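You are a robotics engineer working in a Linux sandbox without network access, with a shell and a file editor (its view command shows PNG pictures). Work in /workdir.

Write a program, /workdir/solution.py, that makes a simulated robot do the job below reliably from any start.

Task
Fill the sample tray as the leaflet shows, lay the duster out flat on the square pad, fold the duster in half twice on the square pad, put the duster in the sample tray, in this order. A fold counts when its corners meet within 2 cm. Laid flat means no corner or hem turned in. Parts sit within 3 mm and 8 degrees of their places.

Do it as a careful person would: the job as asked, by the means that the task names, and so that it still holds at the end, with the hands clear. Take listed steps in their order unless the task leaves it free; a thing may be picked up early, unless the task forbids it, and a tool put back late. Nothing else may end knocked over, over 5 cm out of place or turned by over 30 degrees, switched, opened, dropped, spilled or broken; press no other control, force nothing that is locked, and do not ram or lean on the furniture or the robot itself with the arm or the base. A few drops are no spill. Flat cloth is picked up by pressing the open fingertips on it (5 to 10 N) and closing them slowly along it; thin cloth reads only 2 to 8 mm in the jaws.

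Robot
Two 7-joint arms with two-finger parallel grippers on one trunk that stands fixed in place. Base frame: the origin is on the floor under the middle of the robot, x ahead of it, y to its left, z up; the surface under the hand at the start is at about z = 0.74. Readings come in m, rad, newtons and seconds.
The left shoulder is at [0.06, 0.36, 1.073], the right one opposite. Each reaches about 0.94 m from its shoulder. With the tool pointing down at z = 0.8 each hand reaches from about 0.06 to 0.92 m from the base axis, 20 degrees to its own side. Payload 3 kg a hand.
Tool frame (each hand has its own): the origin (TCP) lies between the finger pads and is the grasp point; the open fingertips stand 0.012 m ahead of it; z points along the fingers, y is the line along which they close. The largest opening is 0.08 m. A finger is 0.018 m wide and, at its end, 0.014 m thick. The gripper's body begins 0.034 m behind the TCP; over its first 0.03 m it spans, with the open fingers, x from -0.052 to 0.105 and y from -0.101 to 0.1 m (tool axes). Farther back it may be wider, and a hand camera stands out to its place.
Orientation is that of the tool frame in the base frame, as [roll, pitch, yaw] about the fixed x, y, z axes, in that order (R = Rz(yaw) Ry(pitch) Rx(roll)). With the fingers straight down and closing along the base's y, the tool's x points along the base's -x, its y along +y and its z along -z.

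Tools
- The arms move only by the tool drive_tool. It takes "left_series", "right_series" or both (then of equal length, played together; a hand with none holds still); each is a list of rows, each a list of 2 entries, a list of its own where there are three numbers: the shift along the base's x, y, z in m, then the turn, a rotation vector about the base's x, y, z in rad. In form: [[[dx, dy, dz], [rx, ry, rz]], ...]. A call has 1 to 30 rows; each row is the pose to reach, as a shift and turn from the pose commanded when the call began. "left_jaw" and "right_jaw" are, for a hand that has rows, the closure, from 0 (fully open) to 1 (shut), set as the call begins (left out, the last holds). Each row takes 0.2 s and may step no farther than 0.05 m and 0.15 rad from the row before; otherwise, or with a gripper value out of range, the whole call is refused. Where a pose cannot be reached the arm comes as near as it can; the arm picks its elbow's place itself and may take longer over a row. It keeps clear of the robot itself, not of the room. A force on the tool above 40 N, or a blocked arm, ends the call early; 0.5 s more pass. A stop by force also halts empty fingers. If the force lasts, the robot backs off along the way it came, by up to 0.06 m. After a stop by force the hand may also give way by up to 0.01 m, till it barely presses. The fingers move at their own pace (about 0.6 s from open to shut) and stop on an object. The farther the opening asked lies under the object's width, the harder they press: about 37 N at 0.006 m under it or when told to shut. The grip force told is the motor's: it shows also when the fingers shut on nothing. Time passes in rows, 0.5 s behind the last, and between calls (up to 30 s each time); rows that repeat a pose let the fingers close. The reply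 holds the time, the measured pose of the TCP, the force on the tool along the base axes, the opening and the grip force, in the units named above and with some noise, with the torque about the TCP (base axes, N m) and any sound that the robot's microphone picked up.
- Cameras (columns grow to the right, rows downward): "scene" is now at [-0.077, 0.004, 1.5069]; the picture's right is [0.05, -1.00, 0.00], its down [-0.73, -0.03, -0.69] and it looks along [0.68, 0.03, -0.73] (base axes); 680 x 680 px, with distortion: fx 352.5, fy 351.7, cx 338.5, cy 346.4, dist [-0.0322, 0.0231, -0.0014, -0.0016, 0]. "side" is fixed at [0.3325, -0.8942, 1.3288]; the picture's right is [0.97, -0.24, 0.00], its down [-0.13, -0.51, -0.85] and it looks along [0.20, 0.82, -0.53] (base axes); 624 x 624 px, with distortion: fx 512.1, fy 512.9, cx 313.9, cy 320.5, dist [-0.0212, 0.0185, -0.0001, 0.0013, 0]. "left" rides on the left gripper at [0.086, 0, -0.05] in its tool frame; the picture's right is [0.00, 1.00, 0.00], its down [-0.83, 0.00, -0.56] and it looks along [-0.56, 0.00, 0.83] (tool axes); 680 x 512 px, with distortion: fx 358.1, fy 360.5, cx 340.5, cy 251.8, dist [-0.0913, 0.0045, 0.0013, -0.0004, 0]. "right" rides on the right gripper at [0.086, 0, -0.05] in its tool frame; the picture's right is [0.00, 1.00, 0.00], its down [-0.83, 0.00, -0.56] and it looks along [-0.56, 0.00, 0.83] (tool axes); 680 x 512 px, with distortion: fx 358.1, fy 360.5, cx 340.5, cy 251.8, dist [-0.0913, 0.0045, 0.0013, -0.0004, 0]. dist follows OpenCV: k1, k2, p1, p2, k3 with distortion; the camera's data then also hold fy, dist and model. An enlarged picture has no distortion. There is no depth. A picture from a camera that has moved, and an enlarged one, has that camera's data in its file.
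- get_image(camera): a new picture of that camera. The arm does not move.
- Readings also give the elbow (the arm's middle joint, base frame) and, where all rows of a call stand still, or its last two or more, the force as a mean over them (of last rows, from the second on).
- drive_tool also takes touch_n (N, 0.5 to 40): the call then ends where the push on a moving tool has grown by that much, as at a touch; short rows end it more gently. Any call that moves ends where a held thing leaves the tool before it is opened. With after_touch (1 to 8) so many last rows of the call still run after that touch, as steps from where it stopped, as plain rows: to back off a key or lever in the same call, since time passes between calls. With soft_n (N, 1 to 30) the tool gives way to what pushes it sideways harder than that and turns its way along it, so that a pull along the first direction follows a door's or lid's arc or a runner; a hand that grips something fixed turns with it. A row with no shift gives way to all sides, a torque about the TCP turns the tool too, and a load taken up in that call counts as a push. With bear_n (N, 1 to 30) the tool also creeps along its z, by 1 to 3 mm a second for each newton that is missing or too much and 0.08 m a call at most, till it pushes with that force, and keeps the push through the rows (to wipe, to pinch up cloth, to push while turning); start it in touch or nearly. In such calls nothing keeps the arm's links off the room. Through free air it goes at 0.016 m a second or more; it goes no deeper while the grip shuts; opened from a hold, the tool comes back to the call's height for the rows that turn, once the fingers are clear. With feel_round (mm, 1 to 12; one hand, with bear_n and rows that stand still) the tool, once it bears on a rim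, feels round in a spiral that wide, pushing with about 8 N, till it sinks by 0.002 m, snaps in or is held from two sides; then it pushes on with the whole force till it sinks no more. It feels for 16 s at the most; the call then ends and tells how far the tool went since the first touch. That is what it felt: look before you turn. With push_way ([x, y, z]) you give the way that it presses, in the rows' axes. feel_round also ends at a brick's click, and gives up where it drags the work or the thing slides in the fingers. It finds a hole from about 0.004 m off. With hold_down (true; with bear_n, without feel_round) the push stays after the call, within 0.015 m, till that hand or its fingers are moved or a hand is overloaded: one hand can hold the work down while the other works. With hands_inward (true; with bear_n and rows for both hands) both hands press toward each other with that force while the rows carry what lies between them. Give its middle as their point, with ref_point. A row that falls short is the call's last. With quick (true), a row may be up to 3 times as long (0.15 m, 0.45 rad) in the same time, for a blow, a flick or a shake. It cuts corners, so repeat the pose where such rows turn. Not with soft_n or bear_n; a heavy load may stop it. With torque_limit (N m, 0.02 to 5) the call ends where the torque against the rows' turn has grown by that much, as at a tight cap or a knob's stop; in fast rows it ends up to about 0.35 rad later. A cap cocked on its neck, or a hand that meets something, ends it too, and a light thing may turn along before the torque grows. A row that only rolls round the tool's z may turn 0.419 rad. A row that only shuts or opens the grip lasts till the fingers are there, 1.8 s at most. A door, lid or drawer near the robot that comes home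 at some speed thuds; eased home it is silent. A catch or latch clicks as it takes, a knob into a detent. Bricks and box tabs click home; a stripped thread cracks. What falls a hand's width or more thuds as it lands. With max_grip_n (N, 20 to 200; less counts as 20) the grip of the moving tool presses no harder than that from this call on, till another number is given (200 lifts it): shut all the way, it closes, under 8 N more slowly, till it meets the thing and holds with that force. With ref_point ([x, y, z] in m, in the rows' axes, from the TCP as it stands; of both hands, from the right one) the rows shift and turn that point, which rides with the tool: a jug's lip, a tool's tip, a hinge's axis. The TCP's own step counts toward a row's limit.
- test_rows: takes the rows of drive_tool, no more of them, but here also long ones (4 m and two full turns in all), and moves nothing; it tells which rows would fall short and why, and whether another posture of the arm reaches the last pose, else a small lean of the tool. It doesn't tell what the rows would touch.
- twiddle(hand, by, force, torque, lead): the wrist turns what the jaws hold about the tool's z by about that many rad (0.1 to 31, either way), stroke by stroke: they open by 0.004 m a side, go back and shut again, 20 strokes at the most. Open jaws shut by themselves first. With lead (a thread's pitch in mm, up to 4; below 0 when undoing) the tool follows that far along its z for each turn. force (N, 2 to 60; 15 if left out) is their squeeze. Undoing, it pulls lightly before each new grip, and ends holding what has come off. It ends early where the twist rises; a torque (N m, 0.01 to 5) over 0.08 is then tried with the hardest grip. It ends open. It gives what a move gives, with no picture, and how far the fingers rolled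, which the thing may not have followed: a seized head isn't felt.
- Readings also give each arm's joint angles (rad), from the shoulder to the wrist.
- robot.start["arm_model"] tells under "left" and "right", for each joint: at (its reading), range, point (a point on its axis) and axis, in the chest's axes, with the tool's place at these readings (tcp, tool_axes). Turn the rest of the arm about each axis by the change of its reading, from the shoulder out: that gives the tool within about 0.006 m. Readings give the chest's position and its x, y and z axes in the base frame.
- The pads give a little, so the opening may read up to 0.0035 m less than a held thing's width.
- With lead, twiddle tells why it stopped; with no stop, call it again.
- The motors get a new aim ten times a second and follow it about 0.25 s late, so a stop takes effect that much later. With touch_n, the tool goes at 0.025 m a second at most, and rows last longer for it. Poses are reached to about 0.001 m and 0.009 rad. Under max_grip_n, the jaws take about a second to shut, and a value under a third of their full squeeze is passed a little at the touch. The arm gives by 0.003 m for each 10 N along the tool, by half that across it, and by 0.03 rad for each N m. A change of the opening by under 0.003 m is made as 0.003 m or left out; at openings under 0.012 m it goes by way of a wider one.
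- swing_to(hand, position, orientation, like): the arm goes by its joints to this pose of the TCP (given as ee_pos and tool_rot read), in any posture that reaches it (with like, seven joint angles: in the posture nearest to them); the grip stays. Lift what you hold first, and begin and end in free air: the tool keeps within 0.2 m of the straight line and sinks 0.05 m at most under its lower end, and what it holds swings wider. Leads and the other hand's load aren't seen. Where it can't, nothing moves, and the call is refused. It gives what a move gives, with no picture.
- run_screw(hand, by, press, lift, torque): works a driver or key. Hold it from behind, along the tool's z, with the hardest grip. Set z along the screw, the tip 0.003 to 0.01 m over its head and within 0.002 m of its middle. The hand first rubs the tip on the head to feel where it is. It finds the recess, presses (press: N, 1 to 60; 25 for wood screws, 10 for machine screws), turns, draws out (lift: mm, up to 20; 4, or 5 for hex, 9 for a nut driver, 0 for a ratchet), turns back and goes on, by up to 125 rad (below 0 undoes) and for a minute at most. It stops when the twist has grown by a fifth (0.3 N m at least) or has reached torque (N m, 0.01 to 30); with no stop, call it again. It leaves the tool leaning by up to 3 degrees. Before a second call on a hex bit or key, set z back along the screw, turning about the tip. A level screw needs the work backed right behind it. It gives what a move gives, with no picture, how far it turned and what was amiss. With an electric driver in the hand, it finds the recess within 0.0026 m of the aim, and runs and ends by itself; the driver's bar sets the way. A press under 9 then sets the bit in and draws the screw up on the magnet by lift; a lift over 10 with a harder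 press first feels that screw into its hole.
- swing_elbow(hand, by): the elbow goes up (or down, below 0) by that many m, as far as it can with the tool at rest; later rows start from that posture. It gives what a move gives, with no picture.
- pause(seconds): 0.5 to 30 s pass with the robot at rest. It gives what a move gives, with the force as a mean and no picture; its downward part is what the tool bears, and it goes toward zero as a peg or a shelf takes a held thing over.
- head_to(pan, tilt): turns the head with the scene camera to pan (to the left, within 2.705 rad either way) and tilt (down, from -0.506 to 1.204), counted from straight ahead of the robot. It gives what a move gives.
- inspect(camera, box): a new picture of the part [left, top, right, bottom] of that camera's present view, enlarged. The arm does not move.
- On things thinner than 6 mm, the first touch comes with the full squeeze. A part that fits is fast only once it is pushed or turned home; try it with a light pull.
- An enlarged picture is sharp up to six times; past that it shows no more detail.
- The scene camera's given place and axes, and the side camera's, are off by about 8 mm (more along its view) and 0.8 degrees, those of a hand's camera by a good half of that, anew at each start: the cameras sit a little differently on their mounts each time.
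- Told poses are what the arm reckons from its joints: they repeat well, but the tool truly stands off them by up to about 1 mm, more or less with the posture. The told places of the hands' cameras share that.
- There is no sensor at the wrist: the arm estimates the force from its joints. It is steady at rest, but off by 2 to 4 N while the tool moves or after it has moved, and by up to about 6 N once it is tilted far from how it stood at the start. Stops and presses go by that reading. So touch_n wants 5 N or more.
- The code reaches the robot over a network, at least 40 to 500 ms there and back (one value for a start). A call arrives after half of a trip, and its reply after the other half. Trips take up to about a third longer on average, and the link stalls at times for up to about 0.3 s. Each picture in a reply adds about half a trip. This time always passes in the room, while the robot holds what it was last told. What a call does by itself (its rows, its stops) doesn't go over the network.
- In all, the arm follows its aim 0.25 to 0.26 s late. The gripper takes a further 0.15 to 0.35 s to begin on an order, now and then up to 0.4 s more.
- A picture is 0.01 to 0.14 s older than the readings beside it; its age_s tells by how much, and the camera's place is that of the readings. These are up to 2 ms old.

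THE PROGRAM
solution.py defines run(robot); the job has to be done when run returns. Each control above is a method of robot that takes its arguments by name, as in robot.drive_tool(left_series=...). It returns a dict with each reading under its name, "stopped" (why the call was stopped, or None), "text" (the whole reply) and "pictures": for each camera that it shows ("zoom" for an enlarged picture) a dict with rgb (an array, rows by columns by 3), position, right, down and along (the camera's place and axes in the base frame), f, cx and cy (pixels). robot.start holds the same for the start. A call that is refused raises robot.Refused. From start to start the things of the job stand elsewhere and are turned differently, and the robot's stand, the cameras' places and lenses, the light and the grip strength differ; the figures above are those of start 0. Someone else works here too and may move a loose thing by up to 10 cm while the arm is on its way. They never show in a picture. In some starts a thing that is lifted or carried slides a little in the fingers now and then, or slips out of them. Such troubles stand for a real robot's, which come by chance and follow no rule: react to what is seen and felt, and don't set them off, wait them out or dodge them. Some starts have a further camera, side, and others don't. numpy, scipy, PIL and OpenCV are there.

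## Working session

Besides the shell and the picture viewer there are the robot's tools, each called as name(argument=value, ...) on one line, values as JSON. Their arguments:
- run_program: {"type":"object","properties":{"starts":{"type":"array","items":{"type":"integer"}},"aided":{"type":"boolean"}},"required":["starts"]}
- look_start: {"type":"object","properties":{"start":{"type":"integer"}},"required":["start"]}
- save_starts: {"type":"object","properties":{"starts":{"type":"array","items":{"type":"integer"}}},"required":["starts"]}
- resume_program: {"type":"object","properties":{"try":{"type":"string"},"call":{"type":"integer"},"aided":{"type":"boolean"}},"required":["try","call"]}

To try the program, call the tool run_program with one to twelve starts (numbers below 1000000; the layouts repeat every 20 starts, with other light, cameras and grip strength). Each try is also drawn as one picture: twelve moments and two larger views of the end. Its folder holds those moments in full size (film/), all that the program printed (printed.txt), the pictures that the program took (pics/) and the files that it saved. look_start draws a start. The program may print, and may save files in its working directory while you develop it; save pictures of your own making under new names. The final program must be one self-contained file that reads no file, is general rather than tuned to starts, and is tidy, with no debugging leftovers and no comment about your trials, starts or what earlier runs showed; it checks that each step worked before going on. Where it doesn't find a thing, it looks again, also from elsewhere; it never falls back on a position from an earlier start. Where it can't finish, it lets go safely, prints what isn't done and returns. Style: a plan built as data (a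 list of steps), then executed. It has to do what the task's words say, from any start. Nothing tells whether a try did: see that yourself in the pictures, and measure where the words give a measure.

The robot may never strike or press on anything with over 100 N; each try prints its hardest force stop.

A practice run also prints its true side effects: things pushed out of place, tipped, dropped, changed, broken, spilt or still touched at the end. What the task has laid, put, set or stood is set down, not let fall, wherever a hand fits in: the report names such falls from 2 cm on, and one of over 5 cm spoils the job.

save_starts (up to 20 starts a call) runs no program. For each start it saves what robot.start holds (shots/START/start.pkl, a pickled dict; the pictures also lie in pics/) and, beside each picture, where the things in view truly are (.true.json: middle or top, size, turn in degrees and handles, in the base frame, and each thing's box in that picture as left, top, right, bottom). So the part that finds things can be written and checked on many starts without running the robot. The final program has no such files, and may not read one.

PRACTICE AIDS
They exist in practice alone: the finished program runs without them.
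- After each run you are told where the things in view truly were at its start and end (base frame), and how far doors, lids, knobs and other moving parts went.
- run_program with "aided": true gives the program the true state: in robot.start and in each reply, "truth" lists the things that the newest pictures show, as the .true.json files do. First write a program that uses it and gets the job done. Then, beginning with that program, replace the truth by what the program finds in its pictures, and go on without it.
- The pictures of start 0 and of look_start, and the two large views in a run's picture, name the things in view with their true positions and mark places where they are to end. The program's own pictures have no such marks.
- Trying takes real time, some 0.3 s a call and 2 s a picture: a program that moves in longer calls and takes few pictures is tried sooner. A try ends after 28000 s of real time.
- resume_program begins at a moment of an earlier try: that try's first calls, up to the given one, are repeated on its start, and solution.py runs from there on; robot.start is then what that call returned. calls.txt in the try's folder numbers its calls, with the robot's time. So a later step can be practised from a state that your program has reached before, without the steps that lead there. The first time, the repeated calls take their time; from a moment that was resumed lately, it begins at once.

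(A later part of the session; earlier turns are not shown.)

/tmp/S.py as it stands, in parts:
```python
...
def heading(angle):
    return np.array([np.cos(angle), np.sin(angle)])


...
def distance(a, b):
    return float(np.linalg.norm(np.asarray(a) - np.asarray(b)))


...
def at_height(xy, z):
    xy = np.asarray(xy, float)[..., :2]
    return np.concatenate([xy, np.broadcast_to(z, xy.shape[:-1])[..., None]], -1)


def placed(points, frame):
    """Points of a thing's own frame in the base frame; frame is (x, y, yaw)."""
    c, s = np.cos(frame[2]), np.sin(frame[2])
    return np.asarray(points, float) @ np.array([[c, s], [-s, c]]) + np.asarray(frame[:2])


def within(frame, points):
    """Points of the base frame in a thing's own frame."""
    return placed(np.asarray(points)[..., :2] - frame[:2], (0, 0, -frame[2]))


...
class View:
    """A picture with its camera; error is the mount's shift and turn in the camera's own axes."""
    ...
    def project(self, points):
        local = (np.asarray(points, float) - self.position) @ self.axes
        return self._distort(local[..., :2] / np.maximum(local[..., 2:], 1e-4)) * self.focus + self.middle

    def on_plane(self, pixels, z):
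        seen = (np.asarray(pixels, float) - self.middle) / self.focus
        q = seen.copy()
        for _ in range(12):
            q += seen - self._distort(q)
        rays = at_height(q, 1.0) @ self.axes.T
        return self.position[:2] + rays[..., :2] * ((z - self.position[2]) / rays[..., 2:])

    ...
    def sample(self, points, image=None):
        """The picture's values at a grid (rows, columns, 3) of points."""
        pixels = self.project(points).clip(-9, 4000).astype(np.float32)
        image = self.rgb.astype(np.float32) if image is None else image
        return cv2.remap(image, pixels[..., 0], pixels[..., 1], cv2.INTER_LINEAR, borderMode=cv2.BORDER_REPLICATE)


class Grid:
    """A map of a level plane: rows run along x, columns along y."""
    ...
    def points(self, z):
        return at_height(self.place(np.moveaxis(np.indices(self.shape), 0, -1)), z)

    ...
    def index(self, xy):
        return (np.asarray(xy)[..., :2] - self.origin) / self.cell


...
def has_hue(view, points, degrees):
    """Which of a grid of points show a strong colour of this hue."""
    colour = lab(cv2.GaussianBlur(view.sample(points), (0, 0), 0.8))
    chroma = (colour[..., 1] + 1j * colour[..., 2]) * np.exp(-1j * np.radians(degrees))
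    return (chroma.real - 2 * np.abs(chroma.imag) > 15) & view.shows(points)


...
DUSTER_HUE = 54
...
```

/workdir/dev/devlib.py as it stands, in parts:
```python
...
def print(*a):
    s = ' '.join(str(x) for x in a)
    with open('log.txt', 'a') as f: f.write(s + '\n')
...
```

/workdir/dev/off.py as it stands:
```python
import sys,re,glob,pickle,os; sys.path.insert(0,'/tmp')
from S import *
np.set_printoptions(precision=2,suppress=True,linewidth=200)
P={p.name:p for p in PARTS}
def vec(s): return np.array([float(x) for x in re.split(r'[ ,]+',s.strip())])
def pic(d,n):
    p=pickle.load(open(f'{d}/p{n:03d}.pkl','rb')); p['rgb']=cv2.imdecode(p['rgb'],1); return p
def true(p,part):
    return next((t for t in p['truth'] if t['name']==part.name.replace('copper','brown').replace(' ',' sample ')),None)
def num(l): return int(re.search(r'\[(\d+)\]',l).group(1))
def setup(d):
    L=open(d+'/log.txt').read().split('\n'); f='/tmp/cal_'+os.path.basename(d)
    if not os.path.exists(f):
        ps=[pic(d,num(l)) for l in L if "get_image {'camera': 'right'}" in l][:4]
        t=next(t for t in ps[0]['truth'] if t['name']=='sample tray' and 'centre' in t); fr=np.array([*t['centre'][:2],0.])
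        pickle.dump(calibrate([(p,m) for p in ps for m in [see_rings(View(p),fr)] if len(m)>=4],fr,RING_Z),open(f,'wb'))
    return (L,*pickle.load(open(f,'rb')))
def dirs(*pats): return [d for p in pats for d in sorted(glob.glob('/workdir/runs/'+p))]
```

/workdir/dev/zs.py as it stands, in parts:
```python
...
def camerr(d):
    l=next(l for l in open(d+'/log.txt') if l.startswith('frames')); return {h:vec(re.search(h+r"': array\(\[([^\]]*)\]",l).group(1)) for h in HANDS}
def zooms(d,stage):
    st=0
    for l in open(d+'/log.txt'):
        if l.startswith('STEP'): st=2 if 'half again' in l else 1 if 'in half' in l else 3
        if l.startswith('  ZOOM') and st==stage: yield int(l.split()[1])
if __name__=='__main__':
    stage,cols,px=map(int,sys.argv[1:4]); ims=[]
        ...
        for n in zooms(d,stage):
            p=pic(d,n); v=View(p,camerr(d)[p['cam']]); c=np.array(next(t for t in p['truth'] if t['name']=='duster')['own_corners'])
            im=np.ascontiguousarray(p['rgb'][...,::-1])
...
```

View /workdir/view/a.png

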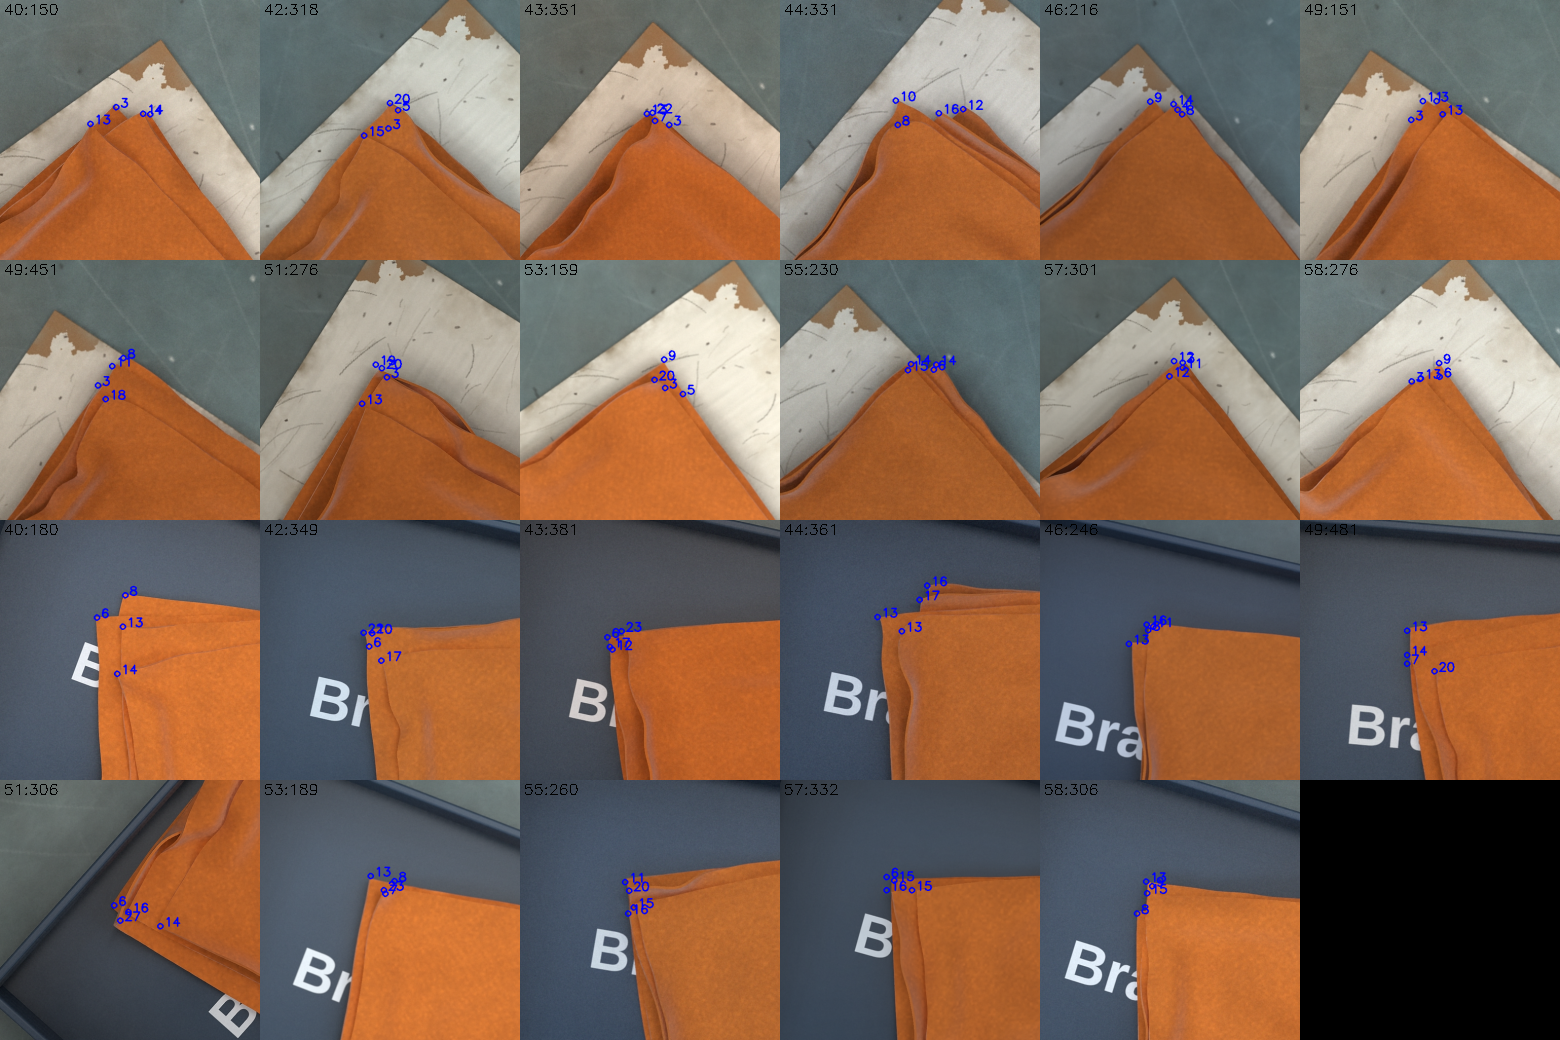

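```bash
cd /workdir/dev; cat > /tmp/rg.py <<'E'
import re,glob,collections
rows=[]
for f in sorted(glob.glob('/workdir/runs/070*/log.txt')):
    for l in open(f):
        if 'EXP regrip' in l:
            l=l.replace('np.float64','')
            p=eval(l[l.index('{'):l.index('}')+1]); v=[[float(x) for x in m.split(',')] for m in re.findall(r'\(([-\d, ]+,[-\d, ]+)\)',l[l.index('}'):])]
            s0,top,bot=v[:3]
            k='none' if p['o']<0.8 else 'both' if bot[2]>15 else 'top' if top[2]>15 else 'odd'
            rows.append((p['op'],p['back'],p['h'],p['o'],k,l.split()[2],p['lean'],s0))
for key in (0,1,2):
    for val in sorted({r[key] for r in rows}): print(key,val,dict(collections.Counter(r[4] for r in rows if r[key]==val)))
for r in sorted(rows): print(r[:7],r[7]) if r[0]==36 else 0
print(sorted((r[3],r[4]) for r in rows if r[4]!='none'))
E
python /tmp/rg.py; cat ../src/b_see.py | sed -n 1,93p; cat ../src/d_survey.py | sed -n 1,70p
```

```text
0 36.0 {'top': 13, 'none': 5, 'both': 5, 'odd': 1}
0 50.0 {'both': 11, 'none': 8, 'odd': 2, 'top': 13}
1 8.0 {'top': 9, 'none': 2, 'both': 4}
1 16.0 {'both': 7, 'none': 9, 'top': 8, 'odd': 2}
1 24.0 {'none': 2, 'odd': 1, 'both': 5, 'top': 9}
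2 5.0 {'both': 6, 'top': 9, 'odd': 2, 'none': 1}
2 6.5 {'none': 6, 'both': 5, 'top': 13}
2 8.0 {'none': 6, 'odd': 1, 'both': 5, 'top': 4}
(36.0, 8.0, 5.0, 1.6, 'top', 'l', 0.0) [8.0, 2.0, 13.0, 1.0]
(36.0, 8.0, 5.0, 1.9, 'top', 'r', 380.0) [11.0, 2.0, 3.0, 3.0]
(36.0, 8.0, 5.0, 2.2, 'top', 'l', 0.0) [4.0, 3.0, 17.0, 14.0]
(36.0, 8.0, 6.5, 1.4, 'top', 'l', 0.0) [2.0, 8.0, 3.0, 3.0]
(36.0, 8.0, 6.5, 1.6, 'top', 'r', 0.0) [11.0, 19.0, 18.0, 2.0]
(36.0, 8.0, 6.5, 1.8, 'top', 'r', 320.0) [12.0, 3.0, 11.0, 10.0]
(36.0, 8.0, 6.5, 2.0, 'top', 'r', 0.0) [15.0, -3.0, 7.0, 3.0]
(36.0, 8.0, 6.5, 3.2, 'both', 'l', 0.0) [-4.0, -11.0, 10.0, 12.0]
(36.0, 16.0, 5.0, 0.0, 'none', 'l', 0.0) [-53.0, -19.0, 15.0, 6.0]
(36.0, 16.0, 5.0, 2.0, 'odd', 'l', 0.0) [-40.0, 3.0, 7.0, 5.0]
(36.0, 16.0, 5.0, 2.0, 'top', 'l', 0.0) [6.0, -4.0, 13.0, 6.0]
(36.0, 16.0, 5.0, 2.3, 'top', 'r', 120.0) [-3.0, 0.0, 11.0, 12.0]
(36.0, 16.0, 5.0, 2.5, 'both', 'r', 220.0) [11.0, 0.0, 15.0, 9.0]
(36.0, 16.0, 6.5, 1.8, 'top', 'r', 0.0) [4.0, 4.0, 10.0, 8.0]
(36.0, 16.0, 6.5, 2.0, 'top', 'l', 0.0) [-2.0, 2.0, 4.0, 4.0]
(36.0, 16.0, 8.0, 0.0, 'none', 'l', 0.0) [-2.0, 1.0, 4.0, 3.0]
(36.0, 16.0, 8.0, 0.0, 'none', 'r', 0.0) [8.0, 5.0, 5.0, 3.0]
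(36.0, 16.0, 8.0, 2.2, 'both', 'r', 260.0) [7.0, -1.0, 15.0, 9.0]
(36.0, 16.0, 8.0, 4.0, 'both', 'l', 0.0) [-1.0, -7.0, 1.0, 1.0]
(36.0, 24.0, 5.0, 4.0, 'both', 'r', 0.0) [17.0, 5.0, 3.0, 3.0]
(36.0, 24.0, 6.5, 0.0, 'none', 'l', 0.0) [-4.0, 1.0, 6.0, 3.0]
(36.0, 24.0, 6.5, 0.0, 'none', 'r', 0.0) [10.0, 6.0, 15.0, 6.0]
(36.0, 24.0, 6.5, 2.5, 'top', 'r', 240.0) [26.0, 2.0, 11.0, 9.0]
(36.0, 24.0, 6.5, 2.7, 'top', 'l', 0.0) [-7.0, 4.0, 5.0, 3.0]
[(1.4, 'top'), (1.6, 'top'), (1.6, 'top'), (1.8, 'top'), (1.8, 'top'), (1.9, 'top'), (1.9, 'top'), (2.0, 'both'), (2.0, 'odd'), (2.0, 'top'), (2.0, 'top'), (2.0, 'top'), (2.0, 'top'), (2.0, 'top'), (2.2, 'both'), (2.2, 'both'), (2.2, 'top'), (2.2, 'top'), (2.2, 'top'), (2.2, 'top'), (2.3, 'both'), (2.3, 'odd'), (2.3, 'odd'), (2.3, 'top'), (2.3, 'top'), (2.5, 'both'), (2.5, 'both'), (2.5, 'top'), (2.5, 'top'), (2.5, 'top'), (2.5, 'top'), (2.7, 'top'), (2.7, 'top'), (3.0, 'both'), (3.1, 'both'), (3.2, 'both'), (3.2, 'both'), (3.4, 'both'), (3.5, 'top'), (3.6, 'both'), (3.8, 'both'), (4.0, 'both'), (4.0, 'both'), (4.6, 'both'), (8.0, 'top')]
# ---------------------------------------------------------------- seeing shapes

# The part of a circle that counts, as seen from the camera.
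NEAR_HALF, WHOLE, FAR_HALF = -1, 0, 1


def lab(rgb):
    """Lightness and the two colour axes, on one scale."""
    return cv2.cvtColor(np.clip(rgb, 0, 255).astype(np.float32) / 255, cv2.COLOR_RGB2Lab)


def has_hue(view, points, degrees):
    """Which of a grid of points show a strong colour of this hue."""
    colour = lab(cv2.GaussianBlur(view.sample(points), (0, 0), 0.8))
    chroma = (colour[..., 1] + 1j * colour[..., 2]) * np.exp(-1j * np.radians(degrees))
    return (chroma.real - 2 * np.abs(chroma.imag) > 15) & view.shows(points)


def colour_patch(view, grid, z, degrees):
    """The largest patch of a hue on a grid, holes filled."""
    mask = has_hue(view, grid.points(z), degrees)
    labels, count = ndimage.label(ndimage.binary_opening(ndimage.binary_closing(mask), iterations=2))
    if count == 0:
        return mask & False
    return ndimage.binary_fill_holes(labels == 1 + np.argmax(np.bincount(labels.ravel())[1:]))


def edge_field(image, blur=1.0, full=2.0):
    """Edges as complex numbers: the angle is twice the gradient's, the size rises to 1 with contrast."""
    smooth = cv2.GaussianBlur(lab(image), (0, 0), blur)
    slope = cv2.Sobel(smooth, cv2.CV_32F, 0, 1) / 8 + 1j * cv2.Sobel(smooth, cv2.CV_32F, 1, 0) / 8
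    field = (slope ** 2).sum(-1)
    return field / (np.abs(field) + full ** 2)


def circle_votes(field, radius, facing=(0, 0)):
    """For each cell, how well a circle round it (or its half that faces a way) lies on edges: 1 at best."""
    reach = int(radius + 3)
    offset = np.arange(-reach, reach + 1)[:, None] + 1j * np.arange(-reach, reach + 1)
    weight = np.exp(-0.5 * ((np.abs(offset) - radius) / 0.8) ** 2)
    if np.any(facing):
        weight *= np.cos(np.angle(offset) - bearing(facing)) > -0.15
    kernel = weight / weight.sum() * np.exp(2j * np.angle(offset))
    return sum(cv2.filter2D(np.float32(part(field)), -1, np.float32(part(kernel)), borderType=cv2.BORDER_CONSTANT)
               for part in (np.real, np.imag))


def peak(values):
    return np.array(np.unravel_index(np.argmax(values), values.shape))


def edge_points(view, points, normals, z, span):
    """The sharpest edge within span of each point, along its normal, and its contrast."""
    offsets = np.linspace(-span, span, 41)
    strips = lab(view.sample(at_height(points[:, None] + normals[:, None] * offsets[:, None], z)))
    slope = np.linalg.norm(ndimage.gaussian_filter1d(strips, 2.0, axis=1, order=1), axis=-1)
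    rows, best = np.arange(len(points)), slope[:, 1:-1].argmax(1) + 1
    before, top, after = (slope[rows, best + i] for i in (-1, 0, 1))
    fine = np.clip(0.5 * (after - before) / np.maximum(2 * top - before - after, 1e-6), -1, 1)
    contrast = np.linalg.norm(strips[:, :4].mean(1) - strips[:, -4:].mean(1), axis=-1)
    return points + normals * (offsets[best] + fine * span / 20)[:, None], contrast


def fine_peak(values):
    """The place of the highest value, to a fraction of a cell."""
    top = np.clip(peak(values), 1, np.array(values.shape) - 2)
    before, after = (np.array([values[tuple(top + way * step)] for step in np.eye(2, dtype=int)]) for way in (-1, 1))
    return top + np.clip(0.5 * (after - before) / np.maximum(2 * values[tuple(top)] - before - after, 1e-6), -0.5, 0.5)


def fit_circle(view, middle, z, radius, span=0.0012):
    """Middle and radius of the circle near the given one, and the share of its edge that fits."""
    normals = heading(np.linspace(0, 2 * np.pi, 90, endpoint=False)).T
    circle = np.array([*middle[:2], radius])
    for _ in range(2):
        edge, _ = edge_points(view, circle[:2] + normals * circle[2], normals, z, span)
        fit = optimize.least_squares(lambda c: np.linalg.norm(edge - c[:2], axis=1) - c[2], circle,
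                                     loss="cauchy", f_scale=span / 6, x_scale=0.001)
        circle = fit.x
    return circle[:2], circle[2], float(np.mean(np.abs(fit.fun) < span / 4))


def find_circle(view, near, z, radius, reach, half=WHOLE, cell=0.0004):
    """The middle of the best circle of that radius within reach of a place, and its votes."""
    grid = Grid(near, reach + radius + 4 * cell, cell)
    points = grid.points(z)
    field = edge_field(view.sample(points), full=1.2) * view.shows(points)
    votes = circle_votes(field, radius / cell, half * (near[:2] - view.position[:2]))
    votes[np.linalg.norm(points[..., :2] - near[:2], axis=-1) > reach] = 0
    return grid.place(fine_peak(votes)), float(votes.max())



# ---------------------------------------------------------------- getting one's bearings

class Job:
    """The robot and what it has found out so far."""

    def __init__(self, robot):
        self.body = Body(robot)
        self.tray = self.pad = self.leaflet = self.duster = self.held = None
        self.loose, self.rest_joints = {}, {}
        self.handled, self.seated = set(), set()


def rise(job, hands, z):
    """Lift those of the hands that are under z straight up."""
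    low = {hand: [job.body.pose(hand).level(z)] for hand in hands if job.body.pose(hand).position[2] < z - 0.005}
    if low:
        job.body.drive(low)


def resting_pose(hand):
    position = [0.38, OUTWARD[hand] * 0.60, 1.03]
    return Pose(position, -OUTWARD[hand] * 0.7)


def park(job, *hands):
    """Take hands to their resting poses, each arm in the posture it first had there."""
    body = job.body
    away = [hand for hand in hands if distance(body.pose(hand).position, resting_pose(hand).position) > 0.02]
    if away:
        rise(job, away, 0.87)
        body.drive({hand: [resting_pose(hand)] for hand in away}, opening=MAX_OPENING)
    for hand in hands:
        pose, joints = resting_pose(hand), job.rest_joints.setdefault(hand, body.joints(hand))
        if distance(body.joints(hand), joints) > 0.2:
            body.call("swing_to", hand=hand, position=pose.position.tolist(),
                      orientation=pose.rotation.as_euler("xyz").tolist(), like=joints)


def unwind(job, slack):
    """Park the arms whose joints have crept round, as they do when a hand goes in circles."""
    park(job, *(hand for hand in HANDS if abs(job.body.joints(hand)[2]) > slack))


def look_from(job, hand, pose):
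    if not job.body.move(hand, pose, opening=MAX_OPENING):
        raise Trouble(f"the {hand} camera cannot get to its viewpoint")
    return job.body.view(hand)


def find_furniture(job):
    """Find the tray, the pad and the leaflet roughly, with the head's camera."""
    park(job, *HANDS)
    for pan, tilt in ((0.0, 0.87), (-0.3, 0.8), (0.3, 0.8), (0.0, 1.0)):
        job.body.call("head_to", pan=pan, tilt=tilt)
        view = job.body.view("scene")
        found = spot_tray(view), spot_pad(view), spot_leaflet(view)
        if all(frame is not None for frame in found):
            job.tray, job.pad, job.leaflet = found
            return
    raise Trouble("the tray, the pad and the leaflet are not all in sight")


def sight_marks(job, hand, see, frame, z, viewpoints):
    """Look at a thing from several sides, which tells both its frame and how the hand's camera sits."""
    sightings = []
    for target, height, yaw, slant in viewpoints:
        view = look_from(job, hand, looking_pose(at_height(placed(target, frame), z), height, yaw, slant))
        marks = see(view, frame)
        if len(marks) >= 4:
            sightings.append((view.picture, marks))
```

```bash
cd /workdir/dev; cat hv.py stg.py; python stg.py '069*' '070*' '068*' 2>&1 | cut -c1-230 | head -90
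```

```text
from can import *
out=[]
for o in folds(sys.argv[2]):
    if o['kind']!=int(sys.argv[1]) or 'open' not in o: continue
    n=[num(l) for l in o['seg'] if ' inspect ' in l][1]; im=pic(o['d'],n)['rgb'][...,::-1]; h,w=im.shape[:2]
    im=cv2.resize(im[int(h*.05):int(h*.68),int(w*.03):int(w*.97)],(330,220),interpolation=cv2.INTER_AREA); c=o['open']
    cv2.putText(im,o['name'][4:]+' L%d>%d R%d>%d'%(o['past'][-1],c[3,0]-c[2,0],o['past'][0],c[0,0]-c[1,0]),(3,214),0,.5,(255,0,0),1); out.append(im)
out+=[out[0]*0]*(-len(out)%4); cv2.imwrite('../view/a.png',np.vstack([np.hstack(out[i:i+4]) for i in range(0,len(out),4)]))
from can import *
from zs import camerr
R=[]
for o in folds(*sys.argv[1:]):
    if o['kind']!=1 or 'open' not in o or 'held' not in o: continue
    b=o['before']; seg=o['seg']; i=[k for k,l in enumerate(seg) if 'TRUE held' in l][0]
    for k,(hand,top,bot) in enumerate((('R',0,1),('L',3,2))):
        held=vec(re.search(hand+r'x\d+ \[([^\]]*)\]',seg[i-1])[1])*1000; op=float(re.search(hand+r'x\d+ .*? o=([\d.]+)',seg[i-1])[1])*1000
        print(o['name'],hand,'p%3.0f'%o['past'][k],'flap %2.0f'%(b[bot,0]-held[0]),'o%.1f'%op,'z0 %2.0f'%b[top,2],*[f(np.r_[o[s][top,:2]-o[s][bot,:2],o[s][top,2]]) for s in ('held','opened','swept','open')],'mv',*['%3.0f'%(o[s][bot,0]-b[bot,0]) for s in ('held','swept','open')])
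        R.append(np.r_[[o[s][top,:2]-o[s][bot,:2] for s in ('held','opened','swept','open')]].ravel())
R=np.array(R); print(R.mean(0),R.std(0)); 
for a in range(3): d=R[:,6:]-R[:,2*a:2*a+2]; print(a,d.mean(0),d.std(0))
069:140 R p 34 flap 37 o2.2 z0  6 (-28, 45, 48) (-29, 43, 52) ( 24, 23,  3) ( 24, 23,  3) mv  -2  -2   0
069:140 L p 34 flap 33 o2.2 z0  8 (-36, 12, 28) (-13, 11, 15) (-11, 11,  3) (-12, 12,  3) mv  -1   0   0
069:142 R p 17 flap 17 o2.9 z0 19 (-33,  7, 37) (  4,  7, 34) ( 20,  5,  3) ( 22,  7,  3) mv  -1   3   3
069:142 L p 19 flap 13 o2.2 z0  7 (-41,-13, 31) ( -3,  0, 30) (  8,  3,  6) (  9,  3,  9) mv  -1  -1  -1
069:143 R p 17 flap 18 o2.4 z0  8 (-33, 20, 30) ( -2, 12, 21) (  3, 10, 12) (  2, 11, 12) mv   0   7   8
069:143 L p 21 flap 23 o2.7 z0  3 (-29,  4, 21) (-14,  3, 18) ( -6,  3, 13) ( -8,  4, 14) mv   1   2   2
069:144 R p 17 flap 16 o2.2 z0 11 ( -3, -1, 34) (  7,  4, 28) ( 15,  2,  4) ( 15,  1,  5) mv  -3  -2  -2
069:144 L p 19 flap 16 o2.7 z0  3 (-41,  0, 23) (-12,  7, 16) ( -8,  7, 14) ( -8,  7, 15) mv   2   6   3
069:146 R p 20 flap 22 o2.2 z0  4 (-40, 10, 31) ( -3,  4, 17) ( -2,  3, 13) ( -2,  3, 13) mv  -1  -2  -2
069:146 L p 22 flap 19 o2.6 z0 13 (-31,-17, 38) (-14,-18, 26) (  0, -6,  6) ( -1, -6,  7) mv  13  14  15
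069:149 R p 17 flap 19 o2.0 z0  8 (-25,  3, 29) ( -5,  2, 24) (  5,  1, 10) (  3,  1, 15) mv  -4  -3  -3
069:149 L p 34 flap 31 o2.7 z0  3 (-25,-15, 41) (-24,-11, 37) ( 15, -5,  3) ( 15, -6,  3) mv  -2  -1  -1
069:149 R p 17 flap 17 o2.0 z0  3 (-17,  4, 26) (  1,  5, 19) (  9,  1, 13) (  9,  1, 14) mv  -4  -5  -5
069:149 L p 19 flap 17 o2.3 z0  3 (-32,-10, 23) (-26, -6, 22) ( 15,-11, 13) (  8,-10, 25) mv   2   7   6
069:151 R p 17 flap 14 o2.8 z0  6 (-19, 12, 37) (  7, 19, 34) ( 23, 15,  3) ( 22, 16,  4) mv  -4  -3  -2
069:151 L p 19 flap 22 o2.8 z0  3 (-40,  2, 21) (-25,  7, 26) ( -4,  5, 26) (  0,  7, 21) mv   0   2   2
069:153 R p 17 flap 22 o2.8 z0  5 (-14, 14, 38) (  4, 11, 20) (  7,  8, 14) (  8, 10, 11) mv  -1  -1  -1
069:153 L p 22 flap 21 o2.8 z0 14 (-44, -6, 34) ( -3,  6, 10) ( -4,  6,  4) ( -4,  6,  6) mv   0   2   2
069:155 R p 17 flap 13 o6.5 z0 10 (-10, 11, 36) (  8,  8, 11) (  8,  7,  9) (  7,  7,  8) mv  -6  -5  -4
069:155 L p 22 flap 20 o2.7 z0  5 (-27, -8, 40) (-25, -8, 39) (-17, -9, 25) ( -5, -1, 20) mv  12  13  13
069:157 R p 24 flap 24 o2.2 z0  5 (-31,  3, 24) (  3,  6, 19) (  8,  4,  9) (  8,  4, 11) mv  -7  -7  -7
069:157 L p 24 flap 26 o2.0 z0  6 (-61,-15, 25) (-39,-11, 33) ( -4, -5, 14) ( -4, -5, 14) mv  10  10  10
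069:158 R p 17 flap 19 o2.7 z0  8 (-34,  7, 27) ( -6,  9, 34) (  8,  7, 17) (  7,  7, 17) mv  -1   2   3
069:158 L p 19 flap 18 o2.7 z0  5 (-35, -8, 40) (-11,  3,  7) (-11,  8,  5) (-10,  6,  6) mv   8   8   8
070:140 R p 25 flap 20 o2.6 z0  8 (-47, 22, 10) ( -2, 15, 28) (  4, 13, 21) (  6, 12, 16) mv   1   2   3
070:140 L p 18 flap 19 o2.4 z0 22 ( -8, -4, 31) ( -6, -3, 15) ( -8,  3, 10) (-10,  6,  9) mv   1   6   8
070:149 R p 34 flap 30 o3.1 z0  5 (-41, 22, 30) (-54, 26, 22) (-12, 27, 22) ( 11, 19, 18) mv  -1  27  27
070:149 L p 34 flap 32 o2.3 z0 10 (-32,  4, 19) (-30, -2, 29) ( -4,  1,  5) ( -2,  2,  4) mv  -2   9  11
070:153 R p 21 flap 24 o1.9 z0 13 (-10, 10, 11) ( -9,  5,  5) (-10,  4,  5) ( -9,  3,  5) mv   0   0   1
070:153 L p 18 flap 20 o2.5 z0  7 (-13, -5, 40) (  0, -3, 10) (  1, -2,  5) (  0, -2,  5) mv   0   0   1
070:155 R p 22 flap 24 o2.7 z0  8 (-32,  0, 25) (  0,  4, 21) (  4,  3, 13) (  4,  4, 10) mv  -4  -4  -4
070:155 L p 30 flap 22 o2.5 z0 15 (-42,-14, 32) (-30, -5, 36) (  2,  2, 17) (  4,  3, 17) mv   0   7   6
070:160 R p 21 flap 18 o2.0 z0 10 (-35,  7,  8) (-30,  8, 26) (  3,  3, 19) (  2,  4, 19) mv   0   3   2
070:160 L p 18 flap 17 o2.7 z0  9 (-48,-20, 38) (-44,-12, 27) ( -7, -2, 20) ( -9, -4, 24) mv  12  16  15
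070:165 R p 21 flap 23 o2.5 z0 10 (-31, 30, 44) (-14, 16, 43) (  3,  3, 15) (  2,  1, 11) mv  -4   2   5
070:165 L p 18 flap 17 o2.3 z0  3 (-36, -5, 18) (-14, -3, 16) ( -5, -3, 13) ( -8, -3, 15) mv   5   7   5
070:169 R p 21 flap 20 o2.5 z0 15 (-17,  7, 29) ( -3, 12, 26) ( 11, 11,  4) ( 10, 10,  5) mv  -2   0   0
070:169 L p 18 flap 20 o2.5 z0 12 (-27, -7, 36) ( -8,  2,  5) ( -8,  7,  3) ( -9,  6,  3) mv   3   3   4
070:173 R p 21 flap 19 o2.4 z0 13 (-24, -3, 19) ( -7,  1, 27) (  8,  0, 14) (  7, -1, 15) mv  -2   1   0
070:173 L p 19 flap 22 o2.2 z0 13 (-27,-10, 36) ( -5, -3,  6) ( -5, -1,  5) ( -4,  1,  6) mv   0   1   2
068:120 R p  9 flap 26 o2.8 z0  3 (-41, 16,  8) (-23, 16, 23) ( -7, 15, 15) ( -9, 15, 17) mv   0   1   1
068:120 L p  7 flap 25 o2.5 z0  3 (-44,  5, 20) (-27,  8, 27) ( -4, 11, 11) ( -4, 12, 11) mv   0   3   2
068:120 R p  9 flap 24 o2.5 z0  3 (-32, 10,  8) (-18, 11, 17) ( -5, 13, 15) (-11, 11, 17) mv  -1  -1   0
068:120 L p 10 flap 22 o2.2 z0  3 (-45,  0, 21) ( -6,  2, 21) ( -3,  4, 14) ( -2,  3, 16) mv   0   4   1
068:121 R p 36 flap 36 o2.5 z0  8 (-11, 38, 30) (  0, 38, 20) (  6, 26,  3) (  7, 26,  4) mv  -2  -2   0
068:121 L p  8 flap 22 o2.5 z0  3 (-38, -6, 20) (-16, -2, 17) ( -7, -3, 14) ( -7, -1, 15) mv   0   3   0
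068:121 R p 10 flap 28 o2.2 z0  8 (-50,  8, 24) ( -7,  1, 15) ( -7, -1, 13) ( -8,  0,  9) mv  -1  -1   1
068:121 L p  3 flap 18 o2.0 z0 15 ( -9,  2, 35) ( -3,  3, 22) ( -2,  5, 19) (  0,  3, 20) mv  -1  -1  -2
068:122 R p 31 flap 33 o2.4 z0  7 (-32, 16, 34) (-13, 11, 32) (  9,  9,  6) (  9,  9,  9) mv  -9  -8  -8
068:122 L p 21 flap 27 o2.8 z0  7 (-44,  2, 21) (-19,  1, 33) ( 19, -2,  5) ( 18, -3, 11) mv  -1   4   4
068:122 R p 10 flap 28 o6.4 z0  3 (-40, 14, 21) (-28, 23, 32) ( -1, 19, 14) ( -5, 18, 17) mv  -1  -1  -1
068:122 L p 24 flap 31 o2.4 z0 12 (-33, -1, 37) (-11,  0, 14) (-10,  2,  8) (-11,  3,  8) mv   3   5   5
068:123 R p 25 flap 33 o2.2 z0 18 (-35,  2, 41) ( -1, -2, 26) (  8,  4,  5) (  8,  5,  5) mv  -3  -1  -1
068:123 L p 11 flap 31 o2.8 z0 12 (-44, -8, 33) (-30,-18, 36) (-12,-11, 10) (-12,-10, 11) mv   7  19  19
068:123 R p 26 flap 24 o2.2 z0 15 ( -4, 16, 32) (  5,  9, 18) ( 19, -2,  3) ( 17, -1,  3) mv  -1   3   4
068:123 L p  9 flap 27 o2.2 z0  7 (-51,-12, 34) ( -9,  4, 11) ( -6,  5,  8) ( -7,  6,  7) mv  -1   0   0
068:125 R p  4 flap 26 o2.8 z0 10 (-36,  6, 27) (-23,  9, 34) (  2,  6, 18) (  3,  4, 12) mv  -4  -2   0
068:125 L p 10 flap 28 o2.8 z0  3 (-49, -1, 23) (-19,  4, 15) (-12,  4, 13) (-15,  5, 13) mv   1   1   2
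068:126 R p  4 flap 23 o2.6 z0  4 (-25,  7, 25) ( -7,  8, 18) ( -1,  7, 15) (  0,  5, 14) mv  -3  -3  -4
068:126 L p 22 flap 30 o2.9 z0  4 (-31,-25, 31) (-23,-14, 20) ( -6,  3,  4) ( -6,  2,  5) mv   7  13  12
068:126 R p 26 flap 36 o2.9 z0  3 (-40, -4, 13) (-38,  0, 28) (  3,  1, 19) ( -1,  1, 20) mv  -1   1   2
068:126 L p 17 flap 26 o2.3 z0 12 (-42,-12, 42) (-25, -4, 32) (  1, -5, 23) (  4, -1, 21) mv   5  43  44
068:127 R p 10 flap 31 o2.5 z0 13 (-43,  7, 30) ( -8,  5, 13) ( -8,  3,  9) (-10,  3,  7) mv   0   1   3
068:127 L p  4 flap 24 o6.5 z0 13 (-22, -1, 35) ( -8,  1, 22) ( -5,  6,  5) ( -6,  6,  4) mv   0   7   7
068:129 R p 24 flap 32 o2.7 z0  7 (-53, 24, 26) (-11, 10, 27) (  3,  7,  8) (  2,  6,  8) mv  -3  -3  -2
068:129 L p  8 flap 28 o2.7 z0  7 (-54, -4, 29) (-19,  4, 33) ( -3,  4, 10) ( -5,  4,  8) mv  -2  -1   0
068:130 R p 23 flap 35 o2.6 z0  4 (-44, 13, 22) (-32,  7, 35) ( 15,  7, 16) ( 13,  7, 16) mv  -6  -6  -6
068:130 L p 16 flap 28 o2.6 z0 12 (-39,  4, 35) (-13, -3, 37) (  0,  1,  7) (  0,  2,  8) mv  -2   1   1
068:131 R p 11 flap 27 o2.7 z0  3 (-50, 14, 18) (-21,  6, 29) ( -6,  5, 15) ( -7,  4, 15) mv  -1  -1  -1
068:131 L p  2 flap 25 o2.7 z0 10 (-38,  9, 31) (-11,  6, 24) ( 10,  4,  3) ( 11,  4,  7) mv   0   6   6
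068:134 R p  3 flap 23 o2.4 z0  9 (-31,  2, 20) (-19, 10, 37) (  7,  6, 14) (  6,  5, 16) mv  -4   2   2
068:134 L p 20 flap 30 o2.8 z0  4 (-37,-13, 38) (-16, -5, 32) (  9, -3,  4) (  8, -3,  4) mv  -1  -1  -1
068:136 R p 11 flap 30 o2.4 z0  3 (-48, 16, 17) (-13,  7, 22) ( -6,  6, 17) ( -5,  6, 14) mv  -2  -2  -2
068:136 L p 12 flap 26 o1.8 z0 10 (-22,  3, 26) (-11,  2,  9) (-13,  4,  3) (-11,  4,  3) mv  -1   3   2
[-33.19   3.27 -13.5    4.45   0.88   4.35   0.86   4.45] [12.56 12.65 12.68 10.18  9.25  7.08  9.1   6.5 ]
0 [34.05  1.18] [13.17  9.27]
1 [14.36  0.  ] [14.04  5.4 ]
2 [-0.01  0.09] [3.54 1.77]
```

```bash
cd /workdir/dev; cat > ply0.py <<'E'
from zs import *
def data(*pats):
    out=[]
    for d in dirs(*pats):
        L=open(d+'/log.txt').read().split('\n'); st=0; k=0; fr=None
        for l in L:
            if l.startswith('STEP'): st=2 if 'half again' in l else 1 if 'in half' in l else 3; k=0
            if l.startswith('  SHAPE'): fr=vec(l[l.rindex('[')+1:l.rindex(']')].strip())
            if l.startswith('  ZOOM'):
                n=int(l.split()[1]); p=pic(d,n); v=View(p,camerr(d)[p['cam']]); c=np.array(next(t for t in p['truth'] if t['name']=='duster')['own_corners'])
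                way=np.array([1,-1 if st==1 and k==1 else 1]); k+=1
                mid=v.on_plane(v.size/2,0.745); c=c[np.linalg.norm(c[:,:2]-mid,axis=1)<0.09]
                out.append(dict(name=d[-3:]+':%d'%n,stage=st,view=v,c=c,yaw=fr[2],way=way,mid=mid))
    return out
if __name__=='__main__':
    D=[o for o in data(*sys.argv[2:]) if str(o['stage']) in sys.argv[1]]; ims=[]
    for o in D:
        g=Grid((-0.015,-0.015),0.04,0.00025); uv=g.points(0)[...,:2]*o['way']; fr=(*(o['mid']+placed(o['way']*0.0106,(0,0,o['yaw']))),o['yaw'])
        pts=at_height(placed(uv,fr),0.75); im=o['view'].sample(pts); lg=np.log(im.sum(-1)+10)
        s=ndimage.gaussian_gradient_magnitude(lg,1.5)
        e=np.uint8(np.clip(s/0.015,0,1)*255); e=cv2.cvtColor(e,cv2.COLOR_GRAY2BGR)
        for q in o['c']:
            a=g.index(within(fr,o['view'].on_plane(o['view'].project(q),0.75))*o['way']); cv2.circle(e,(int(a[1]),int(a[0])),4,(0,0,255),1)
        cv2.putText(e,o['name'],(3,14),0,.5,(0,255,0),1); ims.append(cv2.resize(e,(260,260),interpolation=cv2.INTER_AREA))
    cols=6; ims+=[ims[0]*0]*(-len(ims)%cols); cv2.imwrite('../view/a.png',np.vstack([np.hstack(ims[i:i+cols]) for i in range(0,len(ims),cols)]))
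E
python ply0.py 23 '069*'
```

```text
(no output)
```

View /workdir/view/a.png

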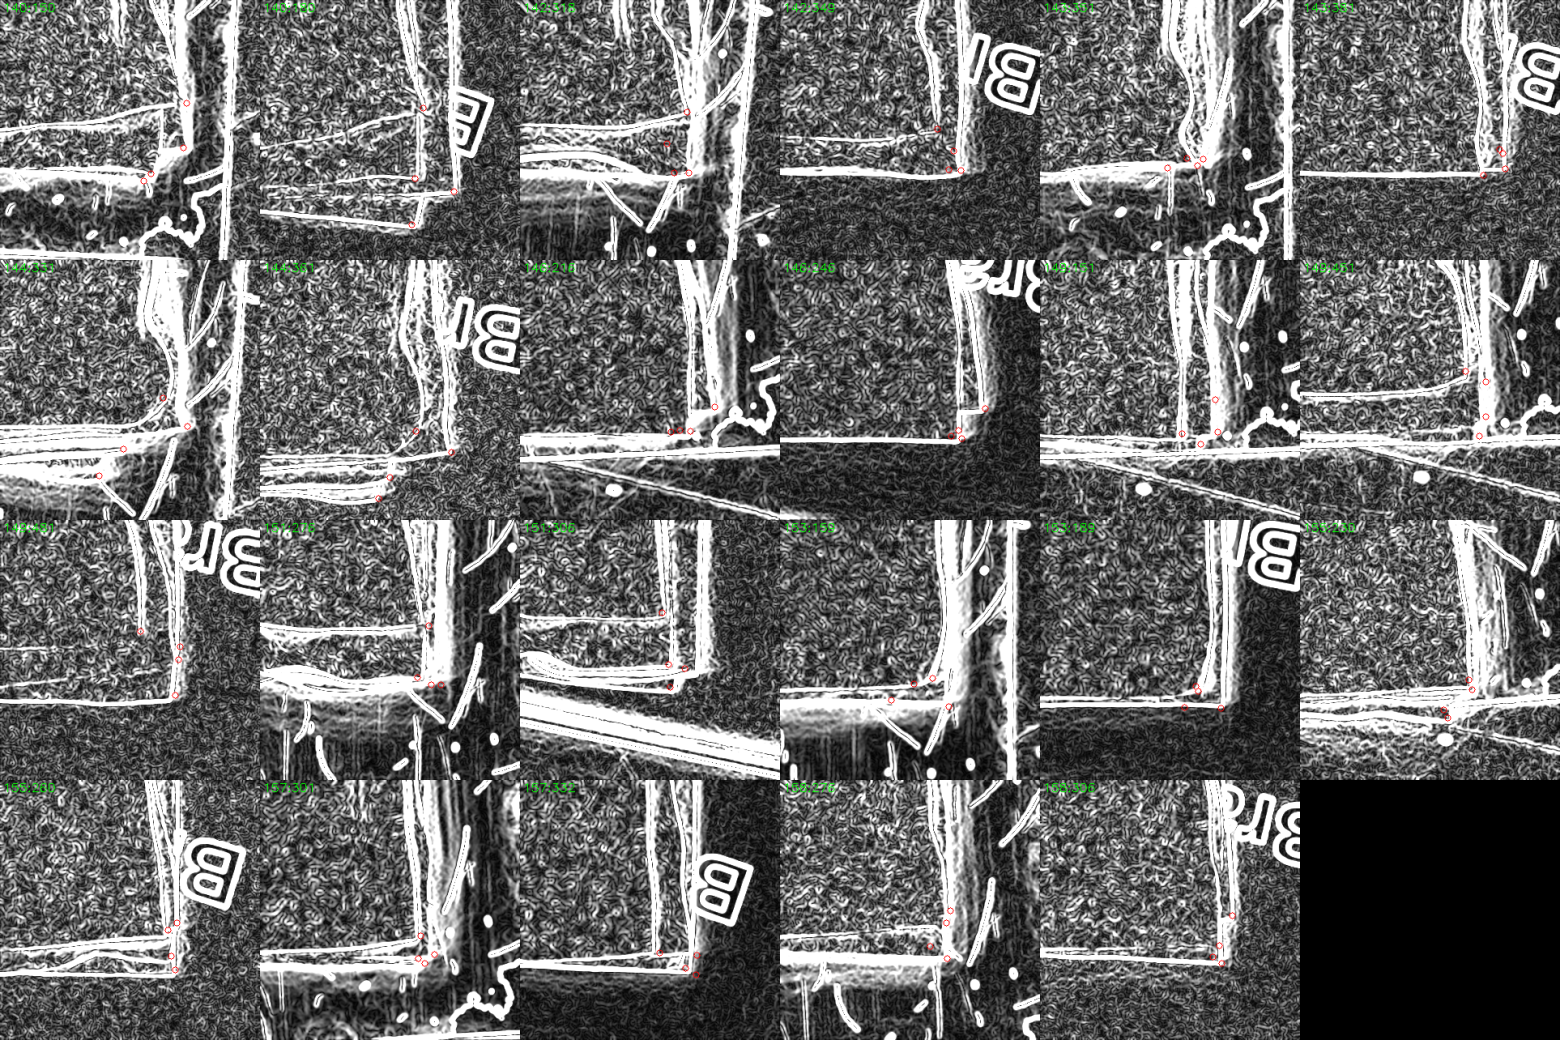

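```bash
cd /workdir/dev; cat > ply1.py <<'E'
from ply0 import *
import pickle
CELL=0.00025
def ply_lines(shade,cloth,SA=1.3,SL=8,TH=5):
    best=np.zeros_like(shade)
    off=np.arange(-3*SL,3*SL+1)[:,None]+1j*np.arange(-3*SL,3*SL+1)
    for a in np.arange(0,np.pi,np.pi/18):
        t=off*np.exp(-1j*a); g=np.exp(-(t.real/SL)**2/2-(t.imag/SA)**2/2); k=g*((t.imag/SA)**2-1); k-=g*k.sum()/g.sum()
        r=cv2.filter2D(shade,-1,np.float32(k)); best=np.maximum(best,r/(1.48*np.median(np.abs(r[cloth]))))
    return best
def spread(o,SA=1.3,SL=8,TH=5,R=0.005,show=False):
    g=Grid((-0.02,-0.02),0.042,CELL); uv=g.points(0)[...,:2]; fr=(*(o['mid']+placed(o['way']*0.0106,(0,0,o['yaw']))),o['yaw'])
    pts=at_height(placed(uv*o['way'],fr),0.75); shade=np.log(o['view'].sample(pts).sum(-1)+10)
    cloth=colour_mask=ndimage.binary_opening(has_hue(o['view'],pts,DUSTER_HUE),iterations=2)
    lb,n=ndimage.label(cloth); cloth=ndimage.binary_fill_holes(lb==1+np.argmax(np.bincount(lb.ravel())[1:]))
    z=ply_lines(shade,cloth,SA,SL)
    free=ndimage.distance_transform_edt(cloth&(z<TH))*CELL>R
    lb,n=ndimage.label(free); top=uv[lb==1+np.argmax(np.bincount(lb.ravel())[1:])]; T=top[np.argmax(top.sum(1))]+R
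    c=uv[cloth]; tips=[c[np.argmax(c@heading(a))] for a in (0.45,0.785,1.12)]
    est=max(distance(a,b) for a in tips+[T] for b in tips+[T])
    tr=np.array([within(fr,o['view'].on_plane(o['view'].project(q),0.75))*o['way'] for q in o['c']])
    h=max(distance(a[:2],b[:2]) for a in o['c'] for b in o['c'])
    e=None
    if show:
        e=cv2.cvtColor(np.uint8(np.clip(z/TH,0,1)**2*255*cloth),cv2.COLOR_GRAY2BGR); e[cloth&(z>TH)]=(255,200,0); e[~cloth]=(60,60,60)
        for q,col in [(q,(0,0,255)) for q in tr]+[(q,(0,255,0)) for q in tips]+[(T,(0,255,255))]:
            a=g.index(q); cv2.circle(e,(int(a[1]),int(a[0])),5,col,2)
        cv2.putText(e,'%s %d/%d'%(o['name'],est*1000,h*1000),(3,16),0,.65,(0,255,0),2); e=cv2.resize(e,(260,260),interpolation=cv2.INTER_AREA)
    return est,h,min(distance(T,q) for q in tr),e
if __name__=='__main__':
    D=[o for o in data(*sys.argv[2:]) if str(o['stage']) in sys.argv[1]]; ims=[spread(o,show=True)[3] for o in D]
    cols=6; ims+=[ims[0]*0]*(-len(ims)%cols); cv2.imwrite('../view/a.png',np.vstack([np.hstack(ims[i:i+cols]) for i in range(0,len(ims),cols)]))
E
time python ply1.py 23 '069*'
```

```text
real	0m5.715s
user	0m5.740s
sys	0m0.205s
```

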